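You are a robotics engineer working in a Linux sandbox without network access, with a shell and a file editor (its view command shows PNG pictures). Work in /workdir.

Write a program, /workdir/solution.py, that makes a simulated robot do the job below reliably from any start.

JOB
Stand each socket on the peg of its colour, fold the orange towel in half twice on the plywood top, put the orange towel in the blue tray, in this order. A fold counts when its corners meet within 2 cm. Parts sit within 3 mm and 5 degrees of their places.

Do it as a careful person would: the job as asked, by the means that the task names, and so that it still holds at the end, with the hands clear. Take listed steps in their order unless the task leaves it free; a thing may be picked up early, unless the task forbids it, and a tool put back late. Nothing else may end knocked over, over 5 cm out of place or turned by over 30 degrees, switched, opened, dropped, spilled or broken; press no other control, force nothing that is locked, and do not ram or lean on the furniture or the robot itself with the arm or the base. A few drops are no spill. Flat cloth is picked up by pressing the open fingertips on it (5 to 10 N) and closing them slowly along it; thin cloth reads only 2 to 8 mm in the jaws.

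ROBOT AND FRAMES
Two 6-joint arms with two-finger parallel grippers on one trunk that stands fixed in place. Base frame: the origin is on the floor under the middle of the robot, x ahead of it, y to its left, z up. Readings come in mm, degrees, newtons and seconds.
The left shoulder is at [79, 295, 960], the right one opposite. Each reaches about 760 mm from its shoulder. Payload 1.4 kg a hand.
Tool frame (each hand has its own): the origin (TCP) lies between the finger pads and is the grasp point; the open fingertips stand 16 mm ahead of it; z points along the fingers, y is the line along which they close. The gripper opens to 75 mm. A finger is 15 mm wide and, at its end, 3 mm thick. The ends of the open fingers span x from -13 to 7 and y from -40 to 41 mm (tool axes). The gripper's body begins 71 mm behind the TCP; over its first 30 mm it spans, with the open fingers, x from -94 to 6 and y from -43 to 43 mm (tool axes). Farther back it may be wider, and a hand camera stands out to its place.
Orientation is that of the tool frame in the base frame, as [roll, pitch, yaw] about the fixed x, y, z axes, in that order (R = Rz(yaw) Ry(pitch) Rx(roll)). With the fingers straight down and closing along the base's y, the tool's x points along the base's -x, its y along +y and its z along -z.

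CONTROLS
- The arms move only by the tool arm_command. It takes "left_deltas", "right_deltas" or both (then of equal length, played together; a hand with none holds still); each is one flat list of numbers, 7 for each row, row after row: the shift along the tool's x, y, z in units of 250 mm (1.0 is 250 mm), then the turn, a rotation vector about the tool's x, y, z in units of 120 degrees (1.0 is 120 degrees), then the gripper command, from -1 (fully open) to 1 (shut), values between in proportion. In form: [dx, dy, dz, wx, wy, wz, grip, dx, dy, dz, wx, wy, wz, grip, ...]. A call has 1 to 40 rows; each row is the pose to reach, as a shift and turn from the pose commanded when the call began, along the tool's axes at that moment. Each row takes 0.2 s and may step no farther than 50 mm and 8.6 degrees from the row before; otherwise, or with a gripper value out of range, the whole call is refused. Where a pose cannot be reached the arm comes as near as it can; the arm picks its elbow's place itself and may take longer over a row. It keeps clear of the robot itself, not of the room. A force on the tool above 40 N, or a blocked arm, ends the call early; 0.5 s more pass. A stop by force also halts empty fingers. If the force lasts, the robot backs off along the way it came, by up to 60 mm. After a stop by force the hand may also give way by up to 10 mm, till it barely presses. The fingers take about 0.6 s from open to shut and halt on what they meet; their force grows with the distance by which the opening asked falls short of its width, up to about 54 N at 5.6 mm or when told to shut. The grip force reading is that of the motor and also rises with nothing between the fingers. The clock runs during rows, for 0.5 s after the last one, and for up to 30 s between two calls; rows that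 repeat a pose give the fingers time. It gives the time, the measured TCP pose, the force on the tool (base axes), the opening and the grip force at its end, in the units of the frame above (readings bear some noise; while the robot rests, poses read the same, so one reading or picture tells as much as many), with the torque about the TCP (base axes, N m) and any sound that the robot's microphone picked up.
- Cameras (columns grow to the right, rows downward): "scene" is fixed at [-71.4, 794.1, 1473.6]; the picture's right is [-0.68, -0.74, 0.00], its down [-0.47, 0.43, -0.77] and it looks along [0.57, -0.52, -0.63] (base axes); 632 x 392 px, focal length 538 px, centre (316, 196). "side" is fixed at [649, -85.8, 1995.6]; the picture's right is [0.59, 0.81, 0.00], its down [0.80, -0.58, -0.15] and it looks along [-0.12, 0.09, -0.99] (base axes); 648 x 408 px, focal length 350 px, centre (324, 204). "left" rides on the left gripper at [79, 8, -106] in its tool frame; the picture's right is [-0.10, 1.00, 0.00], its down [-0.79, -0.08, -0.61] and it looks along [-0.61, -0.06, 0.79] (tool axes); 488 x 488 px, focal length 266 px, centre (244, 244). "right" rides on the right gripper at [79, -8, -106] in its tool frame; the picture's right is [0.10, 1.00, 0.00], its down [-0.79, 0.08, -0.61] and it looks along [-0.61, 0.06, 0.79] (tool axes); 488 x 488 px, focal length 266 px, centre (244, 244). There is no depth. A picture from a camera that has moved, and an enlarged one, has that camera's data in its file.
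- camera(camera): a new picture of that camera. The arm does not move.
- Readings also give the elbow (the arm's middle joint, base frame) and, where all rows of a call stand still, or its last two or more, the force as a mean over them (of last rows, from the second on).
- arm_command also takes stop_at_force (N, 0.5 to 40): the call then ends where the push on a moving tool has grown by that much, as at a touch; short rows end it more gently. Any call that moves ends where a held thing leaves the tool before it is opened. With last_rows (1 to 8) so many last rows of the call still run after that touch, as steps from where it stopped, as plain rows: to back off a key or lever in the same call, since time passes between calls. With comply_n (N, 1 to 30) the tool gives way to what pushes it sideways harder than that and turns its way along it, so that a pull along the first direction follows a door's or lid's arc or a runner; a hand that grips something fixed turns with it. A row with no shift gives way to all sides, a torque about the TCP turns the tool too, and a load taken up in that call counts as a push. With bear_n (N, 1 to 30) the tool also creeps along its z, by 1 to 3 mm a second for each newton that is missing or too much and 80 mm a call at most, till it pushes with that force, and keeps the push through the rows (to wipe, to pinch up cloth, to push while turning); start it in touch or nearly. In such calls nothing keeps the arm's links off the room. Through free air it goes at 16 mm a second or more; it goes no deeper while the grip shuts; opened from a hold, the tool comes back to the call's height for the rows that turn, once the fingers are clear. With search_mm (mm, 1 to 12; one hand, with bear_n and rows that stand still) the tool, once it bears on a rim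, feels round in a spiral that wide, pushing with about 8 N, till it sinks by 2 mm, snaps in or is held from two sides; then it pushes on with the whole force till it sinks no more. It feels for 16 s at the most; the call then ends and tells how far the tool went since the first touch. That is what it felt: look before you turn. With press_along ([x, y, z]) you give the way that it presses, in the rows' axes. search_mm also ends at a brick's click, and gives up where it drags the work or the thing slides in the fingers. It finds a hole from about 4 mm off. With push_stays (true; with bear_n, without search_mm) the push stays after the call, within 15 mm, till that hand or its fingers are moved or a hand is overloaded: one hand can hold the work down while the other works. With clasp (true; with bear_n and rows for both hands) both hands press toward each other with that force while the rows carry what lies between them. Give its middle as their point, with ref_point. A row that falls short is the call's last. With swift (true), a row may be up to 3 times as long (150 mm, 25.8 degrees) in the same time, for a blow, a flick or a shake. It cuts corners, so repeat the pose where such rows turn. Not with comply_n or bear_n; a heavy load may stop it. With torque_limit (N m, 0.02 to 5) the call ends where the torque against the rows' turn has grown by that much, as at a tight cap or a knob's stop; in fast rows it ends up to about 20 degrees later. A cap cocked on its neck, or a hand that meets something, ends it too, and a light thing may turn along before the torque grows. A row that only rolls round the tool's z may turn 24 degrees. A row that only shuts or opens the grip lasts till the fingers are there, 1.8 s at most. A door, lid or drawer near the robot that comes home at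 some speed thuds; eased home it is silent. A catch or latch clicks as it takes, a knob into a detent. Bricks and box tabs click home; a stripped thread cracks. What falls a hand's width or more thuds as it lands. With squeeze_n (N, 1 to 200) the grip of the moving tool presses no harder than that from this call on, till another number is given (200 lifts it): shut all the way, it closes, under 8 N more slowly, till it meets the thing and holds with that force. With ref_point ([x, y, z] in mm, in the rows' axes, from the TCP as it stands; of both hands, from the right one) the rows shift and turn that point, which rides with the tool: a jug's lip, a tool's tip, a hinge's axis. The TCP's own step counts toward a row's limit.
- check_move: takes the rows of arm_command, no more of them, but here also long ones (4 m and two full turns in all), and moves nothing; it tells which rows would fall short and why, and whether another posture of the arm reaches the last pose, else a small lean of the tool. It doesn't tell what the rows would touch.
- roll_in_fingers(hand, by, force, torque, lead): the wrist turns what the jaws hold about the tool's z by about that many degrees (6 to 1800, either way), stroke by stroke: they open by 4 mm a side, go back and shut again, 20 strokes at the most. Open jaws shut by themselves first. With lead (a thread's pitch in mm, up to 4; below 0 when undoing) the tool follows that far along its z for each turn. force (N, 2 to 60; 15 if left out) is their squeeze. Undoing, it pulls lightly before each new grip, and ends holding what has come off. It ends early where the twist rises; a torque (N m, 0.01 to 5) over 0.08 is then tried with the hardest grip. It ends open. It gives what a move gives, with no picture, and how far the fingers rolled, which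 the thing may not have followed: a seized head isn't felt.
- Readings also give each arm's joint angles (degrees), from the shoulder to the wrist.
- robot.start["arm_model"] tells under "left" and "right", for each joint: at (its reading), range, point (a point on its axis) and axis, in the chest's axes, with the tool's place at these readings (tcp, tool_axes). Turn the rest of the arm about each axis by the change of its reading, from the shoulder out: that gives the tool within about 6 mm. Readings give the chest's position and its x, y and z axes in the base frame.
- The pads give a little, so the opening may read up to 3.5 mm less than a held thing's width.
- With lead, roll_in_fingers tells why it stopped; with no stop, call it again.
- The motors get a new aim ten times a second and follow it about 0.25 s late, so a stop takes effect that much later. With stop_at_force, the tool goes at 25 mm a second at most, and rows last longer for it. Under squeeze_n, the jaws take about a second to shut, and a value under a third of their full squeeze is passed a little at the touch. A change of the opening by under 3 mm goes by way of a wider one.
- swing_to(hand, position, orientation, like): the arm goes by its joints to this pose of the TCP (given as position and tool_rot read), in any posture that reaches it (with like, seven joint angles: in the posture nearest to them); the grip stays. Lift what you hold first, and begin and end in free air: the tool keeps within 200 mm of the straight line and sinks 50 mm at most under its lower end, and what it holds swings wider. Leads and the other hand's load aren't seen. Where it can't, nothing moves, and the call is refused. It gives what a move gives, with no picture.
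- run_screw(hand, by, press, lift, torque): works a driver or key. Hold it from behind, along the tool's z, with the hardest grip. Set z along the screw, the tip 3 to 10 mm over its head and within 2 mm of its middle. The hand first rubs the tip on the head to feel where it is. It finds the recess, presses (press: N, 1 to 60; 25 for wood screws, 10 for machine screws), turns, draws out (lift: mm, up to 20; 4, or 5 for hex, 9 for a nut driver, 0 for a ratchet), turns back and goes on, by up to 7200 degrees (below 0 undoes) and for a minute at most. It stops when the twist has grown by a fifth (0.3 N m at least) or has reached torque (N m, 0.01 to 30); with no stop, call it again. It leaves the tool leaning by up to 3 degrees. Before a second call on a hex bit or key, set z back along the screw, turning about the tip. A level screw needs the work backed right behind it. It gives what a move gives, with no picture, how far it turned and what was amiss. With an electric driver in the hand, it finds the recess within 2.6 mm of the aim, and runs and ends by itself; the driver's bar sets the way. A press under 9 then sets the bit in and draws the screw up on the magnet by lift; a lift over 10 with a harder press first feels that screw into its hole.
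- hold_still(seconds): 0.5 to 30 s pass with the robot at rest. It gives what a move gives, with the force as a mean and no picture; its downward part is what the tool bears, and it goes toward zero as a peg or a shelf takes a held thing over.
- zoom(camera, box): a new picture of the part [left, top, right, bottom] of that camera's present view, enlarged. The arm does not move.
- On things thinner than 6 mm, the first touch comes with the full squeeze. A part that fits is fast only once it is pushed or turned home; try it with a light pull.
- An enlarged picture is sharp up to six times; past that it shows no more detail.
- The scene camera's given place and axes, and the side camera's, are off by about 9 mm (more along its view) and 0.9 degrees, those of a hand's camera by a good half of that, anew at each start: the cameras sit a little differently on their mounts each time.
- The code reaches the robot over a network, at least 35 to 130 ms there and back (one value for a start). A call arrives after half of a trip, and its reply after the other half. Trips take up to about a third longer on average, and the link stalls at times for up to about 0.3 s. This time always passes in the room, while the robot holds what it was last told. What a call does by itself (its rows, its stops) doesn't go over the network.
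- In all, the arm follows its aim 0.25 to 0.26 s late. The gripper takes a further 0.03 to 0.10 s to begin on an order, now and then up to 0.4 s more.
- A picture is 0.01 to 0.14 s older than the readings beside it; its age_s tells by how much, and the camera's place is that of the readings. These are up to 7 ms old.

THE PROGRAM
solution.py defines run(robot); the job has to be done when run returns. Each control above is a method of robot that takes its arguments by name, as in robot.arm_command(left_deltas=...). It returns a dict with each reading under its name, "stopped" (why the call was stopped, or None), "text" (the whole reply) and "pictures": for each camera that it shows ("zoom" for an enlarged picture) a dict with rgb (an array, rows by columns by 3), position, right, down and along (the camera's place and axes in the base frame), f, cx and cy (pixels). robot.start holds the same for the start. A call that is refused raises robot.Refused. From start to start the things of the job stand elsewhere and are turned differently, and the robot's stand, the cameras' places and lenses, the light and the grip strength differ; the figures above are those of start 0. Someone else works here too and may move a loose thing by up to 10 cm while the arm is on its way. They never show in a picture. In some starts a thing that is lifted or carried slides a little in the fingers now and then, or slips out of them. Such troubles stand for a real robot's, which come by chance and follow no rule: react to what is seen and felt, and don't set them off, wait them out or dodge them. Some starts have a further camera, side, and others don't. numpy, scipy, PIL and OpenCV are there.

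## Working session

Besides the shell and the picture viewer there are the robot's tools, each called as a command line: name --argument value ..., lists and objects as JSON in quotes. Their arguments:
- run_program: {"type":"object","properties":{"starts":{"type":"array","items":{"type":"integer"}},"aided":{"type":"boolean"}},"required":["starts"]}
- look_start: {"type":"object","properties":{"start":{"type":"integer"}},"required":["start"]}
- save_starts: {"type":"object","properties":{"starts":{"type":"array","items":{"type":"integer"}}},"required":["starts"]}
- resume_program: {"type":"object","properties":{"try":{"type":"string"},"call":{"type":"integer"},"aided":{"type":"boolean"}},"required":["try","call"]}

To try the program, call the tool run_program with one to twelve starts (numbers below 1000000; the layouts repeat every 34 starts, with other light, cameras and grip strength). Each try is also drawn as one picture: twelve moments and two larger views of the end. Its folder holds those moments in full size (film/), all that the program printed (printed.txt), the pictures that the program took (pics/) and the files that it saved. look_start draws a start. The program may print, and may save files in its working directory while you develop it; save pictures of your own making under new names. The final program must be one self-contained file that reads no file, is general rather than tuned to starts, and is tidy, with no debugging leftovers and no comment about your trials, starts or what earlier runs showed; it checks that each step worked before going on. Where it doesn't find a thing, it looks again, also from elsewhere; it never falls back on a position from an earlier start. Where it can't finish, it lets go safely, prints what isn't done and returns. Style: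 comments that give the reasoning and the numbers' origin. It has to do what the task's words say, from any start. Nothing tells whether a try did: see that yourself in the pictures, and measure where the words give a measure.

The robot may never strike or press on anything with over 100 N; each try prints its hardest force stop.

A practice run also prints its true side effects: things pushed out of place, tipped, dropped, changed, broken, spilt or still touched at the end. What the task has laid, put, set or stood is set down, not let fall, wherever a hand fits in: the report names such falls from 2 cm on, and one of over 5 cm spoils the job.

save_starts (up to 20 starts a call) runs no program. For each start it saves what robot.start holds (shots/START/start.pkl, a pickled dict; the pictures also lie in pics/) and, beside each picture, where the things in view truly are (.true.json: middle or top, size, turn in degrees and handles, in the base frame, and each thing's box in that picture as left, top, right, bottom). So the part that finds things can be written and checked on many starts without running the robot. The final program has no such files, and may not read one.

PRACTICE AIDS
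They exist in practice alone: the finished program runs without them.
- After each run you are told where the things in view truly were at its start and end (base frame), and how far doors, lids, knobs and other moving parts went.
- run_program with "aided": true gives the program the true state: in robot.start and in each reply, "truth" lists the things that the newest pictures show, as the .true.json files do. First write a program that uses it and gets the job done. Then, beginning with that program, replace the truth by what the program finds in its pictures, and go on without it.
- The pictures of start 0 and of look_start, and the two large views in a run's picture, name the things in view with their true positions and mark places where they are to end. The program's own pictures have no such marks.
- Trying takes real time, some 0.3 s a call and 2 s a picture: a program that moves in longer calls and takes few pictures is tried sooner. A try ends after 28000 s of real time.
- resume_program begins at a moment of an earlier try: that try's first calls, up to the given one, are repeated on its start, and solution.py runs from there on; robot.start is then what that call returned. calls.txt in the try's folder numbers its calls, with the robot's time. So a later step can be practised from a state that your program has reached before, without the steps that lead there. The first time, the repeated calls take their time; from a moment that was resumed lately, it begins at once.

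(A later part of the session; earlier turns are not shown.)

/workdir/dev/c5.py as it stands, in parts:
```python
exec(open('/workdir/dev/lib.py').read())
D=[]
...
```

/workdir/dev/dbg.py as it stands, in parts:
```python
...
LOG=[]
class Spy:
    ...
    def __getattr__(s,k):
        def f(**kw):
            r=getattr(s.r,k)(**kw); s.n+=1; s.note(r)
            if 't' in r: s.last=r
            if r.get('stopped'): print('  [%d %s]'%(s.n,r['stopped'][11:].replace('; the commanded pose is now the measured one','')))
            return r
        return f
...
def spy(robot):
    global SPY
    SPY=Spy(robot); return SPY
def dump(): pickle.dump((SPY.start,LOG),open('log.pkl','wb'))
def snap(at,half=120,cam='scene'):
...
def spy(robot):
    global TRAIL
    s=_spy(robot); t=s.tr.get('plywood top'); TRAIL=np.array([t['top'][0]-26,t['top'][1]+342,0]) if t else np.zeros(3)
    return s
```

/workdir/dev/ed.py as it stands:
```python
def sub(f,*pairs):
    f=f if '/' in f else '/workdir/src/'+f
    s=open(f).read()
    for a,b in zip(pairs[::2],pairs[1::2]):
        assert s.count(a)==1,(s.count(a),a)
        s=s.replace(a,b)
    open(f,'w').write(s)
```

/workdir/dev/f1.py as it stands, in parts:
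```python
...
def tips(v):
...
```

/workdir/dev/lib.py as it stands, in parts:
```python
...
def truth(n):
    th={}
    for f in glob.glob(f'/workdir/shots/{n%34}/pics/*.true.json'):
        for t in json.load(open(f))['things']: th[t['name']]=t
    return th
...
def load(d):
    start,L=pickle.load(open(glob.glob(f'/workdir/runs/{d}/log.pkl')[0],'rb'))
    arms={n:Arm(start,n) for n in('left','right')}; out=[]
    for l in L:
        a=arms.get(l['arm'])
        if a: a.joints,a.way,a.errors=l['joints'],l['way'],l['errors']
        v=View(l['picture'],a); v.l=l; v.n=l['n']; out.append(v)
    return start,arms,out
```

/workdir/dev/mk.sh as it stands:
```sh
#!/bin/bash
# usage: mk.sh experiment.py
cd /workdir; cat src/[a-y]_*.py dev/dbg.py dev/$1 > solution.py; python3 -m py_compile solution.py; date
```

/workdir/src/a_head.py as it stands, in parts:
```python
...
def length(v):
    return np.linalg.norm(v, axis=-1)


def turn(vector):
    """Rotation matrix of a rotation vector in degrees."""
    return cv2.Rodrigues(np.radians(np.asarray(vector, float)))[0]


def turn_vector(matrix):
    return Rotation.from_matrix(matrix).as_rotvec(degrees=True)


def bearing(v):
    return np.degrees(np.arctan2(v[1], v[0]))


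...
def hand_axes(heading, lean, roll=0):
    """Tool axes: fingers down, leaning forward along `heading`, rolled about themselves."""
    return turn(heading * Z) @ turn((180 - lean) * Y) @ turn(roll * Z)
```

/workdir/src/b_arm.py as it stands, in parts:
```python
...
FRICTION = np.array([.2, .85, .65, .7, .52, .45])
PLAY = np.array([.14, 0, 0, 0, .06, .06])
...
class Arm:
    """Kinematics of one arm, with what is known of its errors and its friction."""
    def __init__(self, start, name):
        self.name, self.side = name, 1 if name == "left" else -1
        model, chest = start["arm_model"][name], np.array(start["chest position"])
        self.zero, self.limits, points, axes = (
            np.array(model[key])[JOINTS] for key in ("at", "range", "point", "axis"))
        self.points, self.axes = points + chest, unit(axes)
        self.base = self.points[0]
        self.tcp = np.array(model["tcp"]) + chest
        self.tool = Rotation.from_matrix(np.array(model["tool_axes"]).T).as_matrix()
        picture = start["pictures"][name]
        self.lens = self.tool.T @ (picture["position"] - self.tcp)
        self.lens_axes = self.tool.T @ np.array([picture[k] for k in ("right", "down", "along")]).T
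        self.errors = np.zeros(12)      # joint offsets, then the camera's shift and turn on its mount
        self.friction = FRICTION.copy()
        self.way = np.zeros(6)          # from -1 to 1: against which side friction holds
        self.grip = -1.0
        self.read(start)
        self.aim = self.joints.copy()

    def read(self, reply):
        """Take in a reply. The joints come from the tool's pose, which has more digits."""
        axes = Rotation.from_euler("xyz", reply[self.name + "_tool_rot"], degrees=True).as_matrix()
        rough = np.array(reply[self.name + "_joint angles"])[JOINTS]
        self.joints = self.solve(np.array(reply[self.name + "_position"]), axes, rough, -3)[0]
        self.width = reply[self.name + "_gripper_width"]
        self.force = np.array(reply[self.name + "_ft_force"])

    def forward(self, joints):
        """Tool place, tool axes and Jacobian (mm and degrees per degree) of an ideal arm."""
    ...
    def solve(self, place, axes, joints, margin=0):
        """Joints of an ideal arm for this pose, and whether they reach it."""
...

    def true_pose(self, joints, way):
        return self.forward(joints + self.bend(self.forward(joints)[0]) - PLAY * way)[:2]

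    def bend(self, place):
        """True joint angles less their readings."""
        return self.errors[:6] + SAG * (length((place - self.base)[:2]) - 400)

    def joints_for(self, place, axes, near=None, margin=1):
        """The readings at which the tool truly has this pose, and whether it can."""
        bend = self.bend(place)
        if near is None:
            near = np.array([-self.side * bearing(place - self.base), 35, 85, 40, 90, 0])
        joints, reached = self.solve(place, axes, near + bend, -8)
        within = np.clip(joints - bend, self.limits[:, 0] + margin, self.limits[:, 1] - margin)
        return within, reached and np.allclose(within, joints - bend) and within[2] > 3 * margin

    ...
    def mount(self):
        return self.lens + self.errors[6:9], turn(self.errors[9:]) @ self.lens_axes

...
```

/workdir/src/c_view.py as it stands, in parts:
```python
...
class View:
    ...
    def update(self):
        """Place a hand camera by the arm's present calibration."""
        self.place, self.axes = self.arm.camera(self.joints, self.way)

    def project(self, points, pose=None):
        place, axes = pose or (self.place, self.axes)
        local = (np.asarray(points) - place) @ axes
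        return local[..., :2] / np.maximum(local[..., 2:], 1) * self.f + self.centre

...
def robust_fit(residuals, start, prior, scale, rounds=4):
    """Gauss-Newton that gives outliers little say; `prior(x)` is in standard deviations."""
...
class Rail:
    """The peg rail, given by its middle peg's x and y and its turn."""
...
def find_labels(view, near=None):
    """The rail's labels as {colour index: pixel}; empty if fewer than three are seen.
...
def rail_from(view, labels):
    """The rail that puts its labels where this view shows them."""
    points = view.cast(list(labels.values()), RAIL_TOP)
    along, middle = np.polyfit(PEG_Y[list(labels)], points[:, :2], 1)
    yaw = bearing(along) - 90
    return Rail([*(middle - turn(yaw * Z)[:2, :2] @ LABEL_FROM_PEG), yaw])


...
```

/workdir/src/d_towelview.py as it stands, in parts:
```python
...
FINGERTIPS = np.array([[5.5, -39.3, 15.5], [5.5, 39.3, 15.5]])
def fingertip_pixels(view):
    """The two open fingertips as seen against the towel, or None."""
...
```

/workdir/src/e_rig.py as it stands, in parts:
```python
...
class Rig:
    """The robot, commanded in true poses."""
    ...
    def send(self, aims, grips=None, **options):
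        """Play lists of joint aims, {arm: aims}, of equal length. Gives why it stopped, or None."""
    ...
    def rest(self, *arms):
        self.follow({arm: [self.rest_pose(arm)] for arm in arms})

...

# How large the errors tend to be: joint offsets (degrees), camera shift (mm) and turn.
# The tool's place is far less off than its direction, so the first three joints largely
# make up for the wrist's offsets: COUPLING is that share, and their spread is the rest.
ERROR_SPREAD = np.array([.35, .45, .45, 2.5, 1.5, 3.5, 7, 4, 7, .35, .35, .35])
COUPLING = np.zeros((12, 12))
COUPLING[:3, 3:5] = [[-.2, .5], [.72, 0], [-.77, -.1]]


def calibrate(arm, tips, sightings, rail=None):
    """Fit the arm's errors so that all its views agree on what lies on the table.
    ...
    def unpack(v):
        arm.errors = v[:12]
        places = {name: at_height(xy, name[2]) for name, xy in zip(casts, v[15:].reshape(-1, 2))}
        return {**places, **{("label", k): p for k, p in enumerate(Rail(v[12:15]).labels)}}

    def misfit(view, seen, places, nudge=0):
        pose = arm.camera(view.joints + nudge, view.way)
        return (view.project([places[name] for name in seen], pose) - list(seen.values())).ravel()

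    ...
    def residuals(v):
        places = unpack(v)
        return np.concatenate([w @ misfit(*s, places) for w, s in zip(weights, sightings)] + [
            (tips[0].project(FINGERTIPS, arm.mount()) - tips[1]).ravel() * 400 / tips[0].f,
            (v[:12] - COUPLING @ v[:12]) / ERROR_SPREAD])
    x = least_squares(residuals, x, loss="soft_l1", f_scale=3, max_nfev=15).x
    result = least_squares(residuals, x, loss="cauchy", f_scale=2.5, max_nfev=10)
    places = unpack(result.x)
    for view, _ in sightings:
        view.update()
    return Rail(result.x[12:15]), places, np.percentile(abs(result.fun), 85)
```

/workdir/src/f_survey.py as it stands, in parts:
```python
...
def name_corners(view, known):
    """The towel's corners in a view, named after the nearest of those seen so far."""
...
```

View /workdir/start0/pics/000_side.png

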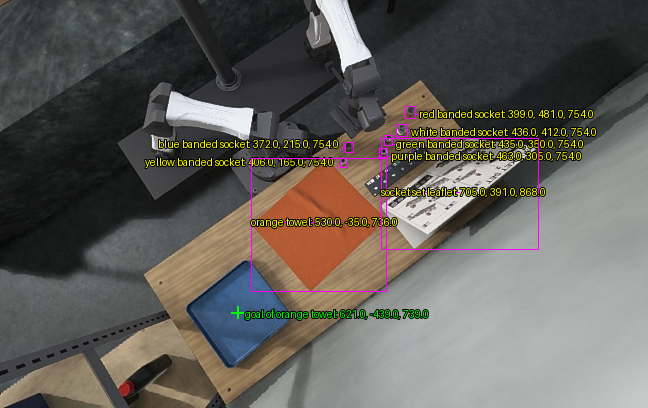

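View /workdir/start0/pics/000_scene.png

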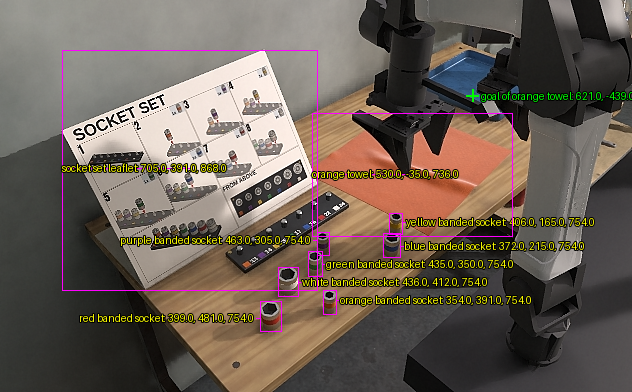

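```bash
cd /workdir && cat > /tmp/p.py <<'EOF'
exec(open('/workdir/dev/ed.py').read())
sub('b_arm.py',
"""        self.errors = np.zeros(12)      # joint offsets, then the camera's shift and turn on its mount
""","""        self.set_errors(np.zeros(13))
""",
"""    def true_pose(self, joints, way):
        return self.forward(joints + self.bend(self.forward(joints)[0]) - PLAY * way)[:2]
""",'''    def set_errors(self, errors):
        """Six joint offsets, the camera's shift and turn on its mount, and a height offset.

        The readings are right about the tool's place in the start posture, however askew
        the wrist is, so what the offsets would add there is taken off everywhere.
        """
        self.errors = errors
        self.shift = self.tcp - self.forward(self.zero + errors[:6])[0] + errors[12] * Z

    def true_pose(self, joints, way):
        place, axes, _ = self.forward(joints + self.bend(self.forward(joints)[0]) - PLAY * way)
        return place + self.shift, axes
''',
"self.solve(place, axes, near + bend, -8)","self.solve(place - self.shift, axes, near + bend, -8)",
"turn(self.errors[9:])","turn(self.errors[9:12])")
sub('e_rig.py',
"""# How large the errors tend to be: joint offsets (degrees), camera shift (mm) and turn.
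# The tool's place is far less off than its direction, so the first three joints largely
# make up for the wrist's offsets: COUPLING is that share, and their spread is the rest.
ERROR_SPREAD = np.array([.35, .45, .45, 2.5, 1.5, 3.5, 7, 4, 7, .35, .35, .35])
COUPLING = np.zeros((12, 12))
COUPLING[:3, 3:5] = [[-.2, .5], [.72, 0], [-.77, -.1]]
""","""# How large Arm.errors tend to be. The hand's 2 to 6 degrees arise in the wrist.
ERROR_SPREAD = np.array([.3, .3, .3, 2.5, 1.5, 3.5, 7, 4, 7, .35, .35, .35, 3])
""",
"arm.errors = v[:12]","arm.set_errors(v[:13])","v[15:].reshape","v[16:].reshape","Rail(v[12:15]).labels","Rail(v[13:16]).labels",
"""        return np.concatenate([w @ misfit(*s, places) for w, s in zip(weights, sightings)] + [
            (tips[0].project(FINGERTIPS, arm.mount()) - tips[1]).ravel() * 400 / tips[0].f,
            (v[:12] - COUPLING @ v[:12]) / ERROR_SPREAD])
    x = least_squares(residuals, x, loss="soft_l1", f_scale=3, max_nfev=15).x
    result = least_squares(residuals, x, loss="cauchy", f_scale=2.5, max_nfev=10)
    places = unpack(result.x)
    for view, _ in sightings:
        view.update()
    return Rail(result.x[12:15]), places, np.percentile(abs(result.fun), 85)
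""","""        return np.concatenate([w @ misfit(*s, places) for w, s in zip(weights, sightings)] + [
            (tips[0].project(FINGERTIPS, arm.mount()) - tips[1]).ravel() * 400 / tips[0].f])
    for scale in (100, 8, 4):           # ever less say for outliers, such as a point that was moved
        x = robust_fit(residuals, x, lambda v: v[:13] / ERROR_SPREAD / scale, scale, 3)
    quality = np.percentile(abs(residuals(x)), 85)
    for view, _ in sightings:
        view.update()
    return Rail(x[13:16]), unpack(x), quality
""")
sub('/workdir/dev/lib.py',"if a: a.joints,a.way,a.errors=l['joints'],l['way'],l['errors']","if a: a.joints,a.way=l['joints'],l['way']; a.set_errors(np.r_[l['errors'],0][:13])")
EOF
python3 /tmp/p.py
cat > dev/c3.py <<'EOF'
exec(open('/workdir/dev/lib.py').read())
import time
for d in sorted(glob.glob('runs/00[789]*')+glob.glob('runs/010*')):
  d=d[5:]; start,arms,VV=load(d); tr=truth(int(d.split('start')[1])); C=np.array(tr['orange towel']['own_corners']); T=tr['plywood top']['top']
  for name,arm in arms.items():
    V=[v for v in VV if v.arm is arm][:9 if d>'010' else 8]
    if not V: continue
    arm.set_errors(np.zeros(13)); [v.update() for v in V]; tips=V[0],fingertip_pixels(V[0]); known=[]
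    t=time.time()
    if d>'010':
        S=[(v,{('label',k):p for k,p in find_labels(v).items()}) for v in V[1:]]; S=[s for s in S if s[1]]
        r,_,m=calibrate(arm,tips,S,rail_from(S[0][0],find_labels(S[0][0]))); e=r.pose-[T[0]-25.6,T[1]+342,0]
    else:
        S=[(v,name_corners(v,known)) for v in V[1:]]
        _,pl,m=calibrate(arm,tips,[s for s in S if s[1]]); P=np.array([p for k,p in pl.items() if k[0]=='corner'])
        e=[(p-C[length(C-p).argmin()])[:2].round().astype(int).tolist() for p in P]
    print(d,name[0],[len(s[1]) for s in S],arm.errors.round(1)[[1,2,3,4,5,6,7,8,12]].tolist(),'%.2f'%m,e,'%.1fs'%(time.time()-t))
EOF
python3 dev/c3.py
```

```text
007_start18 l [3, 3, 3, 3, 3, 2, 1] [-0.0, -0.0, 2.1, -1.2, -1.1, -2.1, 2.5, -3.6, -1.8] 0.64 [[-2, -2], [-3, -1], [-3, 0], [0, -2]] 0.4s
007_start18 r [3, 3, 2, 2, 1, 1, 1] [0.0, -0.0, -1.3, 1.5, -4.0, 11.2, -1.3, -8.5, -1.9] 0.75 [[-5, -12], [4, -9], [6, -4], [-3, -4]] 0.4s
007_start22 l [3, 2, 3, 3, 2, 2, 0] [0.0, 0.0, 3.2, 1.1, -1.1, 4.8, -2.2, -4.0, -0.2] 0.77 [[3, -4], [2, -1], [0, 0], [1, -4]] 0.4s
007_start22 r [2, 3, 3, 1, 2, 1, 2] [-0.1, -0.1, -0.4, 0.9, 0.0, -4.4, -2.7, 1.3, -0.8] 0.36 [[2, -3], [3, -1], [-3, -2], [-3, -7]] 0.4s
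007_start3 l [3, 0, 3, 3, 2, 0, 0] [-0.0, -0.0, 1.8, -0.3, 1.9, -7.9, -3.2, 2.3, -0.4] 0.28 [[-6, 3], [-5, 1], [-3, 6], [-3, 6]] 0.3s
007_start3 r [2, 2, 2, 3, 1, 2, 1] [0.0, 0.0, -1.4, 0.4, -2.7, -8.1, 1.5, 1.9, -1.0] 0.55 [[0, -3], [2, -4], [-1, -5], [0, -5]] 0.4s
008_start14 r [2, 2, 2, 2, 3, 1, 2] [-0.1, 0.0, -0.9, 0.8, 1.3, 1.6, 2.6, -5.7, -0.7] 0.56 [[1, -5], [2, -2], [-4, -7], [-2, -3]] 0.4s
008_start16 r [2, 3, 2, 3, 2, 1, 2] [-0.1, -0.1, -0.3, 0.3, 7.0, 10.3, 1.0, -5.8, 0.6] 0.48 [[-1, -5], [2, -1], [0, -2], [4, 0]] 0.4s
008_start22 r [3, 3, 3, 1, 1, 1, 2] [-0.0, -0.0, -0.5, 0.8, -0.2, -4.4, -2.4, 1.4, -1.1] 0.37 [[-4, -6], [-1, -3], [1, -2], [-3, -2]] 0.4s
008_start24 r [2, 4, 3, 2, 2, 1, 1] [-0.0, 0.1, 2.6, 1.4, -2.4, 2.5, -3.5, -5.4, -1.5] 0.52 [[-7, 3], [-3, 5], [-7, 6], [-11, 2]] 0.4s
008_start28 r [2, 3, 2, 2, 3, 1, 1] [0.0, 0.1, 1.7, 2.3, -0.3, 4.3, 0.3, -6.3, -1.7] 0.55 [[-1, -1], [0, 6], [-9, 4], [-9, -3]] 0.4s
008_start7 r [2, 3, 3, 3, 3, 2, 1] [-0.0, 0.1, -1.5, 1.1, 3.4, -15.1, -2.2, 11.0, -0.2] 0.50 [[-2, -3], [0, -2], [-2, -3], [-5, -5]] 0.4s
009_start10 l [3, 3, 3, 3, 4, 2, 1] [-0.2, -0.1, 3.1, 1.5, -1.7, 11.1, -3.0, 3.3, -1.6] 0.62 [[6, 14], [3, 17], [-2, 17], [2, 10], [5, 17]] 0.5s
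009_start10 r [3, 3, 3, 2, 1, 1, 2] [-0.0, 0.0, -1.4, -0.4, 0.3, -1.0, 0.6, 3.6, -0.4] 0.44 [[-2, -5], [0, -2], [3, -3], [1, -4]] 0.4s
009_start17 l [2, 3, 2, 2, 1, 1, 1] [-0.0, -0.0, 0.0, 0.5, 0.5, 0.6, 5.0, 2.8, -1.1] 0.48 [[-2, 3], [-5, 3], [1, 0], [0, -1]] 0.4s
009_start17 r [3, 2, 3, 2, 1, 1, 1] [0.0, 0.0, 2.0, -0.7, -1.4, -1.2, -0.9, 8.1, -0.4] 0.74 [[-5, 4], [-2, 6], [-1, 7], [-4, 7]] 0.4s
009_start18 l [3, 3, 3, 3, 2, 2, 2] [-0.1, -0.1, 2.0, -1.4, -1.2, -2.0, 2.3, -3.5, -0.7] 0.92 [[-2, -5], [0, -7], [0, -3], [0, -2]] 0.4s
009_start18 r [3, 1, 3, 2, 1, 1, 1] [0.1, 0.1, -1.4, 1.4, -4.2, 11.0, -1.5, -8.6, -1.2] 0.66 [[-5, -10], [1, -8], [4, -3], [-3, -4]] 0.4s
009_start22 l [3, 1, 3, 2, 2, 2, 0] [-0.0, -0.0, 3.4, 1.0, -1.1, 4.9, -2.0, -3.8, -0.5] 0.95 [[2, -4], [-1, -1], [-2, -1], [0, -4]] 0.4s
009_start22 r [2, 3, 3, 1, 2, 1, 2] [-0.0, -0.0, -0.5, 0.9, -0.1, -4.2, -2.6, 1.4, -1.3] 0.38 [[-1, -4], [2, -2], [-3, -2], [-4, -6]] 0.4s
009_start24 l [3, 3, 3, 2, 3, 2, 1] [0.0, 0.0, 2.9, 0.0, 0.4, 1.1, -2.9, -0.9, -2.7] 0.76 [[1, 7], [-1, 10], [-5, 11], [-3, 8]] 0.4s
009_start24 r [2, 4, 3, 2, 2, 1, 1] [0.2, 0.1, 1.8, 1.6, -2.8, 2.0, -4.4, -5.0, -4.2] 1.16 [[-6, 2], [-1, 1], [-7, 4], [-9, 2]] 0.4s
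009_start32 l [2, 3, 3, 3, 3, 2, 2] [-0.2, -0.2, -0.8, -1.1, -0.3, -3.7, -2.9, 0.0, -2.4] 0.82 [[-4, 2], [-6, 0], [-4, 1], [-1, 2]] 0.4s
009_start32 r [3, 2, 3, 2, 1, 1, 1] [-0.1, -0.0, -3.2, 0.5, -0.8, -5.5, -5.8, -10.8, -1.2] 0.45 [[0, -8], [0, -5], [2, -7], [1, -7]] 0.4s
009_start4 l [1, 3, 1, 2, 2, 2, 1] [-0.1, -0.1, -3.3, 0.2, -0.1, 2.2, 2.3, -10.6, 0.5] 0.37 [[4, -12], [5, -10], [3, -10], [6, -12]] 0.4s
009_start7 l [3, 3, 2, 4, 4, 2, 1] [-0.1, -0.0, 1.0, -0.7, 1.1, 6.8, -6.6, 2.6, -1.9] 0.88 [[-1, -3], [-1, -4], [-1, -2], [1, -2]] 0.4s
009_start7 r [2, 3, 2, 3, 2, 2, 1] [-0.1, -0.0, -1.3, 1.2, 3.3, -15.0, -2.1, 11.1, -0.0] 0.60 [[-3, -3], [-2, -2], [-2, -4], [-4, -5]] 0.4s
010_start11 l [5, 6, 6, 6, 6, 7, 7, 5] [0.1, 0.2, 2.1, -0.7, -2.5, -7.0, -3.4, 4.6, 0.4] 0.47 [-0.3   1.66 -0.3 ] 0.7s
010_start13 l [4, 4, 5, 7, 6, 6, 7, 7] [0.0, 0.2, 4.3, -0.5, 0.3, 6.7, 1.9, -13.8, -0.1] 0.77 [-2.61  8.5  -0.75] 0.7s
010_start17 l [5, 7, 7, 7, 7, 7, 7, 5] [0.1, 0.1, -0.2, 0.1, 0.3, 0.7, 4.8, 2.5, 1.3] 0.37 [-0.63  0.67  0.16] 0.7s
010_start6 l [6, 6, 7, 6, 6, 7, 5, 3] [0.0, 0.1, -0.8, -1.0, 4.8, -6.1, 1.9, 3.4, 0.1] 0.70 [-1.32 -3.83 -0.73] 0.6s
010_start9 l [7, 7, 7, 7, 6, 7, 7, 4] [0.1, 0.1, 0.1, 1.9, -2.1, 1.5, 4.5, -5.5, 0.8] 0.60 [-0.1   1.69  0.61] 0.6s
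```

```bash
cd /workdir && cat > /tmp/p.py <<'EOF'
exec(open('/workdir/dev/ed.py').read())
sub('/workdir/dev/dbg.py',"LOG=[]","LOG=[]; CALLS=[]",
"            if 't' in r: s.last=r\n","            if 't' in r: s.last=r\n            CALLS.append((s.n,k,kw,{a:b for a,b in r.items() if a not in('pictures','truth')}))\n",
"def dump(): pickle.dump((SPY.start,LOG),open('log.pkl','wb'))","def dump(): pickle.dump((SPY.start,LOG),open('log.pkl','wb')); pickle.dump(CALLS,open('calls.pkl','wb'))")
EOF
python3 /tmp/p.py
cat > dev/e9.py <<'EOF'
def run(robot):
    rig=Rig(spy(robot)); arm=rig.left; D=[]
    np.set_printoptions(precision=2)
    try:
        rig.rest(*rig.arms)
        s=rig.send({arm:[arm.aim+[1,-2,2,2,0,0],arm.aim+[-1,2,-2,-2,0,0]]},stop_at_force=.5); print('sync',s)
        def go(tag,aims):
            s=rig.send({arm:aims}); D.append((tag,arm.aim.copy(),arm.joints.copy(),s))
        for p in ([450,340,850],[330,450,830],[560,100,800]):
            p=np.array(p,float); R=hand_axes(bearing(p-arm.base),25); g=arm.joints_for(p,R)[0]
            w=np.where(arm.joints_for(p-10*Z,R,g)[0]-g<-.02,-1,1); F=FRICTION*w
            go('far',list(np.linspace(arm.aim,g-F-1.5*w,8)[1:]))
            for n in (1,2,4):
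                go('up%d'%n,list(np.linspace(g+F-.6*w,g+F,n+1)[1:]))
                go('back',[g-F-.6*w])
            for n in (1,2):
                go('both%d'%n,[g-F-.6*w]*n+[g+F-.3*w,g+F])
            t=0
            for d in (.1,.1,.2,.4):
                t+=d; go('creep',[g+F+t*w])
            for d in (.5,.5,.5,.5,.5):
                go('rev',[arm.aim-d*F])
        for lean in (25,15,5):
            for p in ([265,330,775],[300,250,775],[265,520,775]):
                p=np.array(p,float); R=hand_axes(bearing(p-arm.base),lean); o,f,_=arm.forward(arm.aim)
                r=SPY.check_move(left_deltas=[float(x) for x in (*f.T@(p-o)/250,*turn_vector(f.T@R)/120,0)]); print(lean,p,arm.joints_for(p,R),r['text'][:300])
    finally: dump(); pickle.dump(D,open('d.pkl','wb'))
EOF
dev/mk.sh e9.py; grep -v '^ *$' runs/010_start11/printed.txt | head -30; python3 - <<'EOF'
exec(open('/workdir/dev/lib.py').read())
start,arms,V=load('010_start11')
print(arms['left'].limits)
for v in V:
    if 55<=v.n<=66: print(v.n,v.joints,v.l['pose'][0])
print({k:t['centre'] for k,t in truth(11).items() if 'banded' in k})
EOF
```

```text
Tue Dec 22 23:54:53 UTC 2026
23 rail [6, 6, 6, 6, 7, 7, 5] [-8.9  5.1  0.4] [-0.7  0.2  0.2  1.9 -0.7 -2.5 -6.8 -3.3  4.4  0.3 -0.1  0.2] 0.7
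27 survey {4: ([-8.0, 3.0], 0.6), 6: ([-7.0, 3.0], 0.9), 5: ([-8.0, 4.0], 0.9), 0: ([-9.0, 3.0], 1.0), 2: ([-9.0, 6.0], 1.0), 3: ([-9.0, 6.0], 0.9), 1: ([-9.0, 7.0], 0.8)}
27 orange
29   see [-9.4  4.7  1.1] 0.97
36   held 0.0 [23.  -0.1 62.6] [ 0.7  0.2 57. ] 0.97
41 survey {4: ([-8.0, 2.0], 0.5), 6: ([-7.0, 2.0], 0.7), 5: ([-8.0, 4.0], 0.9), 0: ([-9.0, 3.0], 1.0), 2: ([-10.0, 6.0], 1.0), 3: ([-9.0, 5.0], 0.8), 1: ([-9.0, 7.0], 0.8)}
41 orange
43   see [-9.4  4.6  0.9] 1.0
50   held 0.0 [28.6  2.5 63. ] [ 0.7  0.2 57. ] 1.0
55 survey {4: ([-8.0, 2.0], 0.5), 6: ([-7.0, 2.0], 0.7), 5: ([-8.0, 4.0], 0.9), 0: ([-9.0, 3.0], 1.0), 2: ([-8.0, 4.0], 1.0), 3: ([-10.0, 6.0], 0.9), 1: ([-9.0, 7.0], 0.9)}
55 orange
57   see [-9.7  4.9  1. ] 0.98
64   held 0.0 [29.3  2.6 61.5] [ 0.7  0.1 57. ] 1.0
69 survey {4: ([-6.0, 2.0], 0.4), 6: ([-7.0, 3.0], 0.7), 5: ([-8.0, 4.0], 0.9), 0: ([-9.0, 3.0], 1.0), 2: ([-9.0, 5.0], 1.0), 3: ([-9.0, 6.0], 0.8), 1: ([-9.0, 7.0], 0.8)}
69 purple
71   see [-11.3   5.6   0.9] 0.98
77   held 20.7 [11.9  0.3 30.3] [ 0. -1. 57.] 0.82
84   hover [ 0.2 -0.2 -0.1] [ 0.  -0.3 57. ] 0.82 True [-0.3 -0.2  0.4] [-0.1 -0.1  0. ]
85   down [-1.2 -0.8  0. ] [0.1 0.7 1.2]
89   true [  1.   -0.6 747. ]
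89 yellow
91   see [-9.7  5.4  1. ] 1.0
96   held 21.8 [13.1  0.1 29.7] [ 0.6  0.  57. ] 0.98
100   hover [-0.2 -0.   0.2] [ 0.4 -0.1 57. ] 0.91 True [-0.3 -0.1  0.8] [-0.5 -0.2 -0.1]
101   down [-0.6 -0.1 -0.5] [-2.1 -0.2  3.2]
105   true [  1.   0. 747.]
105 green
107   see [-10.3   5.3   0.9] 0.98
113   held 23.3 [ 8.5  0.1 29.5] [ 0.5 -0.  57. ] 0.86
118   hover [ 0.  -0.  -0.2] [ 0.3 -0.  57. ] 0.94 True [-0.2  0.2  1. ] [-0.4  0.   0.4]
[[-148.  173.]
 [ -88.  118.]
 [   2.  175.]
 [ -88.   88.]
 [   2.  178.]
 [-118.  118.]]
55 [-43.32   0.76 109.59  52.75  90.7    1.31] [270.17 503.71 949.99]
57 [-34.94  -3.48 152.46   3.91  90.4    2.54] [257.21 441.29 807.32]
64 [-34.86  -3.14 153.05   3.08  90.49   2.53] [256.55 439.14 804.46]
{'orange banded socket': [264.0, 437.0, 754.0], 'purple banded socket': [367.0, 566.0, 754.0], 'yellow banded socket': [350.0, 451.0, 754.0], 'green banded socket': [311.0, 475.0, 754.0], 'blue banded socket': [291.0, 226.0, 754.0], 'red banded socket': [343.0, 384.0, 754.0], 'white banded socket': [350.0, 245.0, 754.0]}
```

run_program --starts '[6,11,13]' --aided true

```text
start 6: the program ran to its end; ended at 56 s after 65 calls; force stops 0; side effects: none; picture: runs/011_start6/film.png
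truly, at the start (base frame, mm): orange banded socket middle [476.0, 207.0, 754.0], turned 57.0 degrees; purple banded socket middle [467.0, 310.0, 754.0], turned -86.0 degrees; yellow banded socket middle [485.0, 260.0, 754.0], turned 163.0 degrees; green banded socket middle [551.0, 442.0, 754.0], turned 42.0 degrees; blue banded socket middle [402.0, 256.0, 754.0], turned -127.0 degrees; red banded socket middle [530.0, 131.0, 754.0], turned 172.0 degrees; white banded socket middle [433.0, 120.0, 754.0], turned 86.0 degrees; orange towel middle [580.0, -85.0, 736.0], its own corners [[400.0, 79.0, 736.0], [445.0, -288.0, 736.0], [760.0, -250.0, 736.0], [714.0, 118.0, 736.0]], 99% lying open; plywood top top [630.0, -70.0, 735.0], turned -90.0 degrees; blue tray top [539.0, -454.0, 739.0], turned -90.0 degrees
truly, at the end (base frame, mm): orange banded socket middle [476.0, 207.0, 754.0], turned 57.0 degrees; purple banded socket middle [467.0, 310.0, 754.0], turned -86.0 degrees; yellow banded socket middle [485.0, 260.0, 754.0], turned 163.0 degrees; green banded socket middle [551.0, 442.0, 754.0], turned 42.0 degrees; blue banded socket middle [402.0, 256.0, 754.0], turned -127.0 degrees; red banded socket middle [530.0, 131.0, 754.0], turned 172.0 degrees; white banded socket middle [433.0, 120.0, 754.0], turned 86.0 degrees; orange towel middle [580.0, -85.0, 736.0], its own corners [[400.0, 79.0, 736.0], [445.0, -288.0, 736.0], [760.0, -250.0, 736.0], [714.0, 118.0, 736.0]], 99% lying open; plywood top top [630.0, -70.0, 735.0], turned -90.0 degrees; blue tray top [539.0, -454.0, 739.0], turned -90.0 degrees; socket set leaflet middle [776.0, 338.0, 868.0], turned -92.0 degrees; blue tray middle [539.0, -454.0, 750.0], turned -90.0 degrees
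  [2 row 1 (left hand): the force on the tool changed by as much as was asked; the commanded pose now lies on the row's line, as far along as the tool got]
sync stopped in row 1 (left hand): the force on the tool changed by as much as was asked; the commanded pose now lies on the row's line, as far along as the tool got
25 [265. 330. 775.] (array([ -8.36,  -2.04, 163.4 ,  -6.1 ,  89.99,  -0.01]), np.True_) left hand would fall short: row 1 (row 1: the arm would meet the robot's body; short by 53.0 mm and 4.0 degrees; no clear posture reaches the last pose from here; it does with the tool turned by [-2.0, 15.0, 0.0] degrees about the base axes)
25 [300. 250. 775.] (array([ 11.74,   5.8 , 155.08,  -5.66,  89.99,  -0.01]), np.True_) left hand would fall short: row 1 (row 1: the arm would meet the robot's body; short by 4.0 mm and 0.0 degrees; no clear posture reaches the last pose from here; it does with the tool turned by [-13.0, 3.0, -6.0] degrees about the base axes)
25 [265. 520. 775.] (array([-47.04,  15.43, 142.14,  -2.43,  89.99,  -0.01]), np.True_) left hand would fall short: row 1 (row 1: the arm would meet the robot's body; short by 28.0 mm and 4.0 degrees; no clear posture reaches the last pose from here; it does with the tool turned by [-9.0, -10.0, -7.0] degrees about the base axes)
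15 [265. 330. 775.] (array([ -8.36,   4.63, 153.64,   7.  ,  89.99,  -0.01]), np.True_) left hand would fall short: row 1 (row 1: the arm would meet the robot's body; short by 24.0 mm and 2.0 degrees; no clear posture reaches the last pose from here; it does with the tool turned by [-12.0, 9.0, -3.0] degrees about the base axes)
15 [300. 250. 775.] (array([ 11.74,  11.59, 144.94,   8.68,  89.99,  -0.01]), np.True_) every row is in reach
15 [265. 520. 775.] (array([-47.04,  20.84, 131.38,  12.92,  89.99,  -0.01]), np.True_) every row is in reach
5 [265. 330. 775.] (array([ -8.36,  12.52, 143.87,  18.89,  90.  ,  -0.01]), np.True_) every row is in reach
5 [300. 250. 775.] (array([ 11.74,  18.84, 134.67,  21.71,  90.  ,  -0.01]), np.True_) every row is in reach
5 [265. 520. 775.] (array([-47.04,  27.79, 120.21,  27.13,  90.  ,  -0.01]), np.True_) every row is in reach

start 11: the program ran to its end; ended at 55 s after 65 calls; force stops 0; side effects: none; picture: runs/011_start11/film.png
truly, at the start (base frame, mm): orange banded socket middle [264.0, 437.0, 754.0], turned -132.0 degrees; purple banded socket middle [367.0, 566.0, 754.0], turned 80.0 degrees; yellow banded socket middle [350.0, 451.0, 754.0], turned -91.0 degrees; green banded socket middle [311.0, 475.0, 754.0], turned 173.0 degrees; blue banded socket middle [291.0, 226.0, 754.0], turned 66.0 degrees; red banded socket middle [343.0, 384.0, 754.0], turned 127.0 degrees; white banded socket middle [350.0, 245.0, 754.0], turned 53.0 degrees; orange towel middle [430.0, 15.0, 736.0], its own corners [[250.0, 179.0, 736.0], [295.0, -188.0, 736.0], [610.0, -150.0, 736.0], [564.0, 217.0, 736.0]], 99% lying open; plywood top top [480.0, 30.0, 735.0], turned -90.0 degrees; blue tray top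 [409.0, -361.0, 739.0], turned -92.0 degrees; socket set leaflet middle [624.0, 443.0, 868.0], turned -91.0 degrees; blue tray middle [409.0, -361.0, 750.0], turned -92.0 degrees
truly, at the end (base frame, mm): orange banded socket middle [264.0, 437.0, 754.0], turned -132.0 degrees; purple banded socket middle [367.0, 566.0, 754.0], turned 80.0 degrees; yellow banded socket middle [350.0, 451.0, 754.0], turned -91.0 degrees; green banded socket middle [311.0, 475.0, 754.0], turned 173.0 degrees; blue banded socket middle [291.0, 226.0, 754.0], turned 66.0 degrees; red banded socket middle [343.0, 384.0, 754.0], turned 127.0 degrees; white banded socket middle [350.0, 245.0, 754.0], turned 53.0 degrees; orange towel middle [430.0, 15.0, 736.0], its own corners [[250.0, 179.0, 736.0], [295.0, -188.0, 736.0], [610.0, -150.0, 736.0], [566.0, 208.0, 736.0]], 99% lying open; plywood top top [480.0, 30.0, 735.0], turned -90.0 degrees; blue tray top [409.0, -361.0, 739.0], turned -92.0 degrees; blue tray middle [409.0, -361.0, 750.0], turned -92.0 degrees; socket set leaflet middle [633.0, 423.0, 868.0], turned -88.0 degrees
  [2 row 1 (left hand): the force on the tool changed by as much as was asked; the commanded pose now lies on the row's line, as far along as the tool got]
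sync stopped in row 1 (left hand): the force on the tool changed by as much as was asked; the commanded pose now lies on the row's line, as far along as the tool got
25 [265. 330. 775.] (array([ -8.26,  -2.04, 163.37,  -6.07,  90.  ,   0.  ]), np.True_) left hand would fall short: row 1 (row 1: the arm would meet the robot's body; short by 52.0 mm and 4.0 degrees; no clear posture reaches the last pose from here; it does with the tool turned by [-2.0, 15.0, 0.0] degrees about the base axes)
25 [300. 250. 775.] (array([ 11.82,   5.82, 155.02,  -5.63,  90.  ,   0.  ]), np.True_) every row is in reach
25 [265. 520. 775.] (array([-46.97,  15.41, 142.15,  -2.42,  90.  ,   0.  ]), np.True_) left hand would fall short: row 1 (row 1: the arm would meet the robot's body; short by 24.0 mm and 3.0 degrees; no clear posture reaches the last pose from here; it does with the tool turned by [-9.0, -10.0, -6.0] degrees about the base axes)
15 [265. 330. 775.] (array([ -8.26,   4.63, 153.61,   7.02,  90.  ,   0.  ]), np.True_) left hand would fall short: row 1 (row 1: the arm would meet the robot's body; short by 21.0 mm and 2.0 degrees; no clear posture reaches the last pose from here; it does with the tool turned by [-12.0, 9.0, -3.0] degrees about the base axes)
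15 [300. 250. 775.] (array([ 11.82,  11.61, 144.89,   8.71,  90.  ,   0.  ]), np.True_) every row is in reach
15 [265. 520. 775.] (array([-46.97,  20.82, 131.39,  12.92,  90.  ,   0.  ]), np.True_) every row is in reach
5 [265. 330. 775.] (array([ -8.26,  12.52, 143.84,  18.91,  90.  ,   0.  ]), np.True_) every row is in reach
5 [300. 250. 775.] (array([ 11.82,  18.86, 134.62,  21.74,  90.  ,   0.  ]), np.True_) every row is in reach
5 [265. 520. 775.] (array([-46.97,  27.77, 120.23,  27.13,  90.  ,   0.  ]), np.True_) every row is in reach

start 13: the program ran to its end; ended at 61 s after 65 calls; force stops 0; side effects: none; picture: runs/011_start13/film.png
truly, at the start (base frame, mm): orange banded socket middle [316.0, 132.0, 754.0], turned -158.0 degrees; purple banded socket middle [464.0, 455.0, 754.0], turned -102.0 degrees; yellow banded socket middle [396.0, 67.0, 754.0], turned 172.0 degrees; green banded socket middle [347.0, 277.0, 754.0], turned -147.0 degrees; blue banded socket middle [299.0, 283.0, 754.0], turned 110.0 degrees; red banded socket middle [345.0, 206.0, 754.0], turned -124.0 degrees; white banded socket middle [416.0, 125.0, 754.0], turned 115.0 degrees; orange towel middle [480.0, -135.0, 736.0], its own corners [[300.0, 29.0, 736.0], [344.0, -338.0, 736.0], [660.0, -300.0, 736.0], [614.0, 67.0, 736.0]], 99% lying open; plywood top top [530.0, -120.0, 735.0], turned -90.0 degrees; blue tray top [463.0, -527.0, 739.0], turned -103.0 degrees
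truly, at the end (base frame, mm): orange banded socket middle [316.0, 132.0, 754.0], turned -158.0 degrees; purple banded socket middle [464.0, 455.0, 754.0], turned -102.0 degrees; yellow banded socket middle [396.0, 67.0, 754.0], turned 172.0 degrees; green banded socket middle [347.0, 277.0, 754.0], turned -147.0 degrees; blue banded socket middle [299.0, 283.0, 754.0], turned 110.0 degrees; red banded socket middle [345.0, 206.0, 754.0], turned -124.0 degrees; white banded socket middle [416.0, 125.0, 754.0], turned 115.0 degrees; orange towel middle [480.0, -135.0, 736.0], its own corners [[300.0, 29.0, 736.0], [344.0, -338.0, 736.0], [660.0, -300.0, 736.0], [614.0, 67.0, 736.0]], 99% lying open; plywood top top [530.0, -120.0, 735.0], turned -90.0 degrees; blue tray top [463.0, -527.0, 739.0], turned -103.0 degrees; socket set leaflet middle [677.0, 285.0, 868.0], turned -90.0 degrees; blue tray middle [463.0, -527.0, 750.0], turned -103.0 degrees
  [2 row 1 (left hand): the force on the tool changed by as much as was asked; the commanded pose now lies on the row's line, as far along as the tool got]
sync stopped in row 1 (left hand): the force on the tool changed by as much as was asked; the commanded pose now lies on the row's line, as far along as the tool got
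25 [265. 330. 775.] (array([ -8.37,  -1.97, 163.43,  -6.18,  90.  ,  -0.02]), np.True_) left hand would fall short: row 1 (row 1: the arm would meet the robot's body; short by 54.0 mm and 5.0 degrees; no clear posture reaches the last pose from here; it does with the tool turned by [-2.0, 15.0, 0.0] degrees about the base axes)
25 [300. 250. 775.] (array([ 11.73,   5.86, 155.1 ,  -5.73,  90.  ,  -0.02]), np.True_) left hand would fall short: row 1 (row 1: the arm would meet the robot's body; short by 5.0 mm and 0.0 degrees; no clear posture reaches the last pose from here; it does with the tool turned by [-13.0, 3.0, -6.0] degrees about the base axes)
25 [265. 520. 775.] (array([-47.04,  15.48, 142.16,  -2.49,  90.  ,  -0.02]), np.True_) left hand would fall short: row 1 (row 1: the arm would meet the robot's body; short by 31.0 mm and 4.0 degrees; no clear posture reaches the last pose from here; it does with the tool turned by [-9.0, -10.0, -6.0] degrees about the base axes)
15 [265. 330. 775.] (array([ -8.37,   4.68, 153.66,   6.94,  90.  ,  -0.02]), np.True_) left hand would fall short: row 1 (row 1: the arm would meet the robot's body; short by 25.0 mm and 2.0 degrees; no clear posture reaches the last pose from here; it does with the tool turned by [-12.0, 9.0, -3.0] degrees about the base axes)
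15 [300. 250. 775.] (array([ 11.73,  11.63, 144.97,   8.63,  90.  ,  -0.02]), np.True_) every row is in reach
15 [265. 520. 775.] (array([-47.04,  20.88, 131.4 ,  12.87,  90.  ,  -0.01]), np.True_) every row is in reach
5 [265. 330. 775.] (array([ -8.36,  12.56, 143.89,  18.83,  90.  ,  -0.02]), np.True_) every row is in reach
5 [300. 250. 775.] (array([ 11.74,  18.87, 134.69,  21.66,  90.  ,  -0.02]), np.True_) every row is in reach
5 [265. 520. 775.] (array([-47.04,  27.82, 120.23,  27.09,  90.  ,  -0.01]), np.True_) every row is in reach
```

View /workdir/runs/011_start11/film.png

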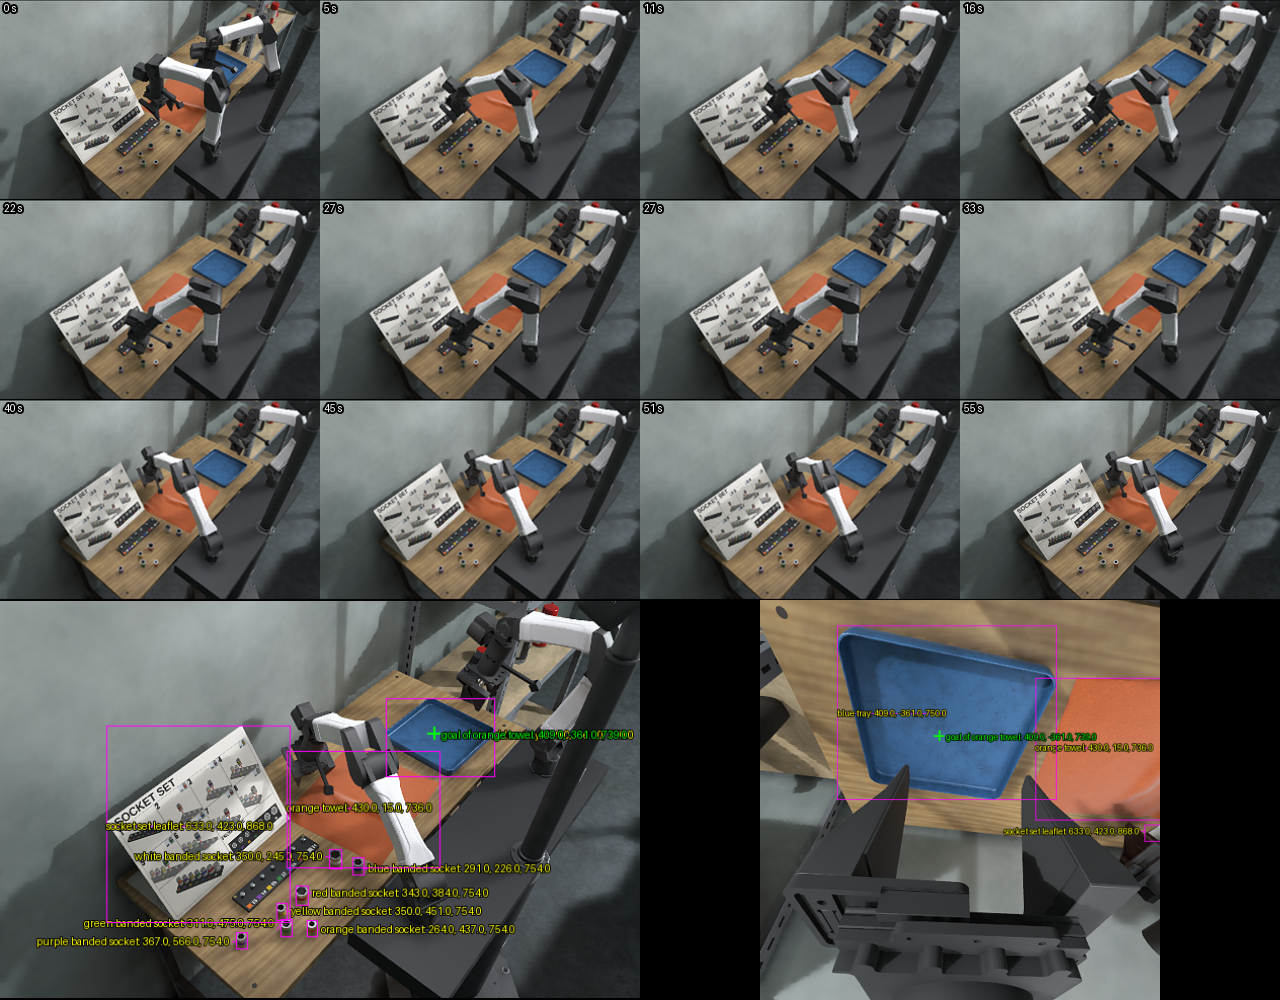

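```bash
cd /workdir && python3 - <<'EOF'
import pickle,numpy as np
np.set_printoptions(precision=2,suppress=True,linewidth=200,floatmode='fixed',sign=' ')
D=[pickle.load(open(f'runs/011_start{n}/d.pkl','rb')) for n in(6,13)]
for i,r in enumerate(zip(*D)):
    if i<36: print('%-6s'%r[0][0],*[x[1]-x[2] for x in r])
C=pickle.load(open('runs/011_start6/calls.pkl','rb')); print(C[5][3]['text'])
EOF
```

```text
far    [ 0.12  0.71 -0.66 -0.19 -0.34  0.36] [-0.02  1.25 -1.44  0.36 -0.36  0.67]
up1    [ 0.15  1.02 -0.16  0.35 -0.17  0.46] [ 0.52  0.79  0.48 -0.06  0.24  0.71]
back   [-0.33 -0.83 -1.15  0.79 -1.03 -0.02] [-0.09 -1.01 -1.26  0.97 -0.65 -0.25]
up2    [ 0.20  1.04 -0.02  0.49 -0.25  0.52] [ 0.45  0.96  0.10  0.56  0.20  0.83]
back   [-0.39 -0.49 -1.34  0.74 -1.00 -0.16] [-0.13 -1.03 -0.92  0.56 -0.84 -0.02]
up4    [ 0.16  0.93  0.05  0.03 -0.16  0.48] [ 0.46  1.04  0.17  0.20  0.38  0.57]
back   [-0.23 -0.83 -0.66  0.41 -1.09  0.08] [ 0.05 -0.77 -0.90  0.37 -0.50  0.06]
both1  [ 0.15  0.85  0.22  0.33 -0.47  0.47] [ 0.43  1.20  0.07  0.55  0.07  0.54]
both2  [ 0.14  0.66  0.32  0.43 -0.28  0.46] [ 0.32  1.17 -0.10  0.74  0.06  0.53]
creep  [ 0.15  0.72  0.50  0.19 -0.17  0.57] [ 0.13  1.00 -0.11  0.72 -0.21  0.28]
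creep  [ 0.13  0.80  0.23  0.19 -0.12  0.56] [ 0.22  1.11 -0.10  0.70 -0.07  0.46]
creep  [ 0.10  0.72  0.37  0.01 -0.22  0.55] [ 0.22  1.26 -0.09  0.43  0.05  0.48]
creep  [ 0.01  0.63  0.62 -0.15 -0.32  0.51] [ 0.22  1.14  0.04  0.12  0.18  0.51]
rev    [ 0.01  0.28  0.10  0.42 -0.44  0.37] [ 0.10  0.75 -0.26  0.40 -0.09  0.27]
rev    [-0.11 -0.11 -0.28  0.68 -0.75  0.04] [ 0.10  0.36 -0.58  0.72 -0.25  0.05]
rev    [-0.01 -0.56 -0.49  0.95 -0.88  0.08] [-0.00 -0.07 -0.67  0.55 -0.50 -0.18]
rev    [-0.28 -0.93 -0.47  0.60 -1.27 -0.21] [ 0.03 -0.50 -0.94  0.85 -0.57 -0.19]
rev    [-0.23 -0.79 -0.63  0.83 -1.33 -0.20] [-0.07 -0.59 -1.04  0.93 -0.89 -0.33]
far    [-0.36 -0.45  0.62 -0.56 -1.05 -0.42] [-0.35 -0.20 -0.13  0.13 -0.71  0.03]
up1    [-0.09  0.95  0.53 -0.46 -0.26  0.07] [ 0.52  0.75  0.36  0.02  0.42  0.44]
back   [-0.74 -0.41 -0.11  0.06 -1.39 -0.58] [-0.10 -0.36 -1.01  0.69 -0.51  0.01]
up2    [-0.10  0.75  0.29  0.18 -0.28  0.25] [ 0.55  0.97  0.05  0.70  0.43  0.47]
back   [-0.20 -0.72 -0.87  1.01 -0.70 -0.18] [-0.22 -0.72 -0.68  0.63 -0.73 -0.65]
up4    [ 0.30  0.78  0.18  0.17  0.21  0.43] [ 0.19  0.93 -0.00  0.40  0.18  0.14]
back   [-0.12 -0.79 -0.70  0.71 -0.62 -0.01] [-0.08 -0.53 -0.89  0.24 -0.54 -0.24]
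both1  [ 0.17  0.98  0.25  0.29  0.11  0.21] [ 0.51  1.07  0.27  0.09  0.51  0.44]
both2  [ 0.28  0.75  0.56  0.02  0.10  0.41] [ 0.40  0.72  0.58  0.12  0.45  0.51]
creep  [ 0.35  0.82  0.40  0.01  0.29  0.48] [ 0.46  0.87  0.11  0.14  0.53  0.57]
creep  [ 0.41  0.96  0.13  0.13  0.37  0.54] [ 0.59  0.95 -0.00  0.38  0.65  0.71]
creep  [ 0.31  0.88  0.29  0.16  0.30  0.38] [ 0.15  1.00  0.05  0.27  0.17  0.32]
creep  [ 0.12  0.54  0.49  0.08 -0.10  0.33] [ 0.40  0.70  0.16  0.16  0.48  0.50]
rev    [ 0.26  0.12  0.22  0.37 -0.20  0.23] [ 0.42  0.35 -0.20  0.57  0.47  0.38]
rev    [ 0.11 -0.28 -0.11  0.70 -0.44  0.05] [ 0.19  0.03 -0.50  0.79 -0.05  0.04]
rev    [ 0.18 -0.51 -0.48  0.81 -0.43 -0.02] [ 0.16 -0.33 -0.82  1.06 -0.18 -0.12]
rev    [ 0.03 -0.46 -0.54  0.92 -0.69 -0.01] [ 0.18 -0.55 -0.90  1.08 -0.15 -0.15]
rev    [-0.20 -0.80 -0.61  0.93 -1.06 -0.27] [ 0.13 -0.36 -1.00  1.09 -0.53 -0.42]
t: 7.5
left_position: [450.8, 342.4, 849.2]
left_tool_rot: [179.2, 25.7, -174.2]
left_ft_force: [-2.4, 0.4, 0.5]
left_torque: [-0.01, -0.04, -0.03]
left_gripper_width: 75.0
left_grip_force: 0.1
left_joint angles: [-5.9, 19.6, 0.0, 113.5, 21.2, 90.7, -0.1]
left_elbow: [167.9, 310.9, 1208.8]
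right_position: [280.6, -331.8, 969.5]
right_tool_rot: [-179.8, 15.2, 179.9]
right_ft_force: [0.3, 0.5, -0.4]
right_torque: [-0.01, -0.05, 0.0]
right_gripper_width: 75.0
right_grip_force: 0.1
right_joint angles: [-8.2, -15.3, 0.0, 119.4, 60.8, 88.1, -7.8]
right_elbow: [11.0, -293.1, 1215.0]
left joints allow a turn about the tool's z of: [120.0, -120.0]
chest position: [-0.0, -0.1, 959.9]
chest axes: [[1.0, 0.0, 0.0], [0.0, 1.0, 0.0], [0.0, 0.0, 1.0]]
```

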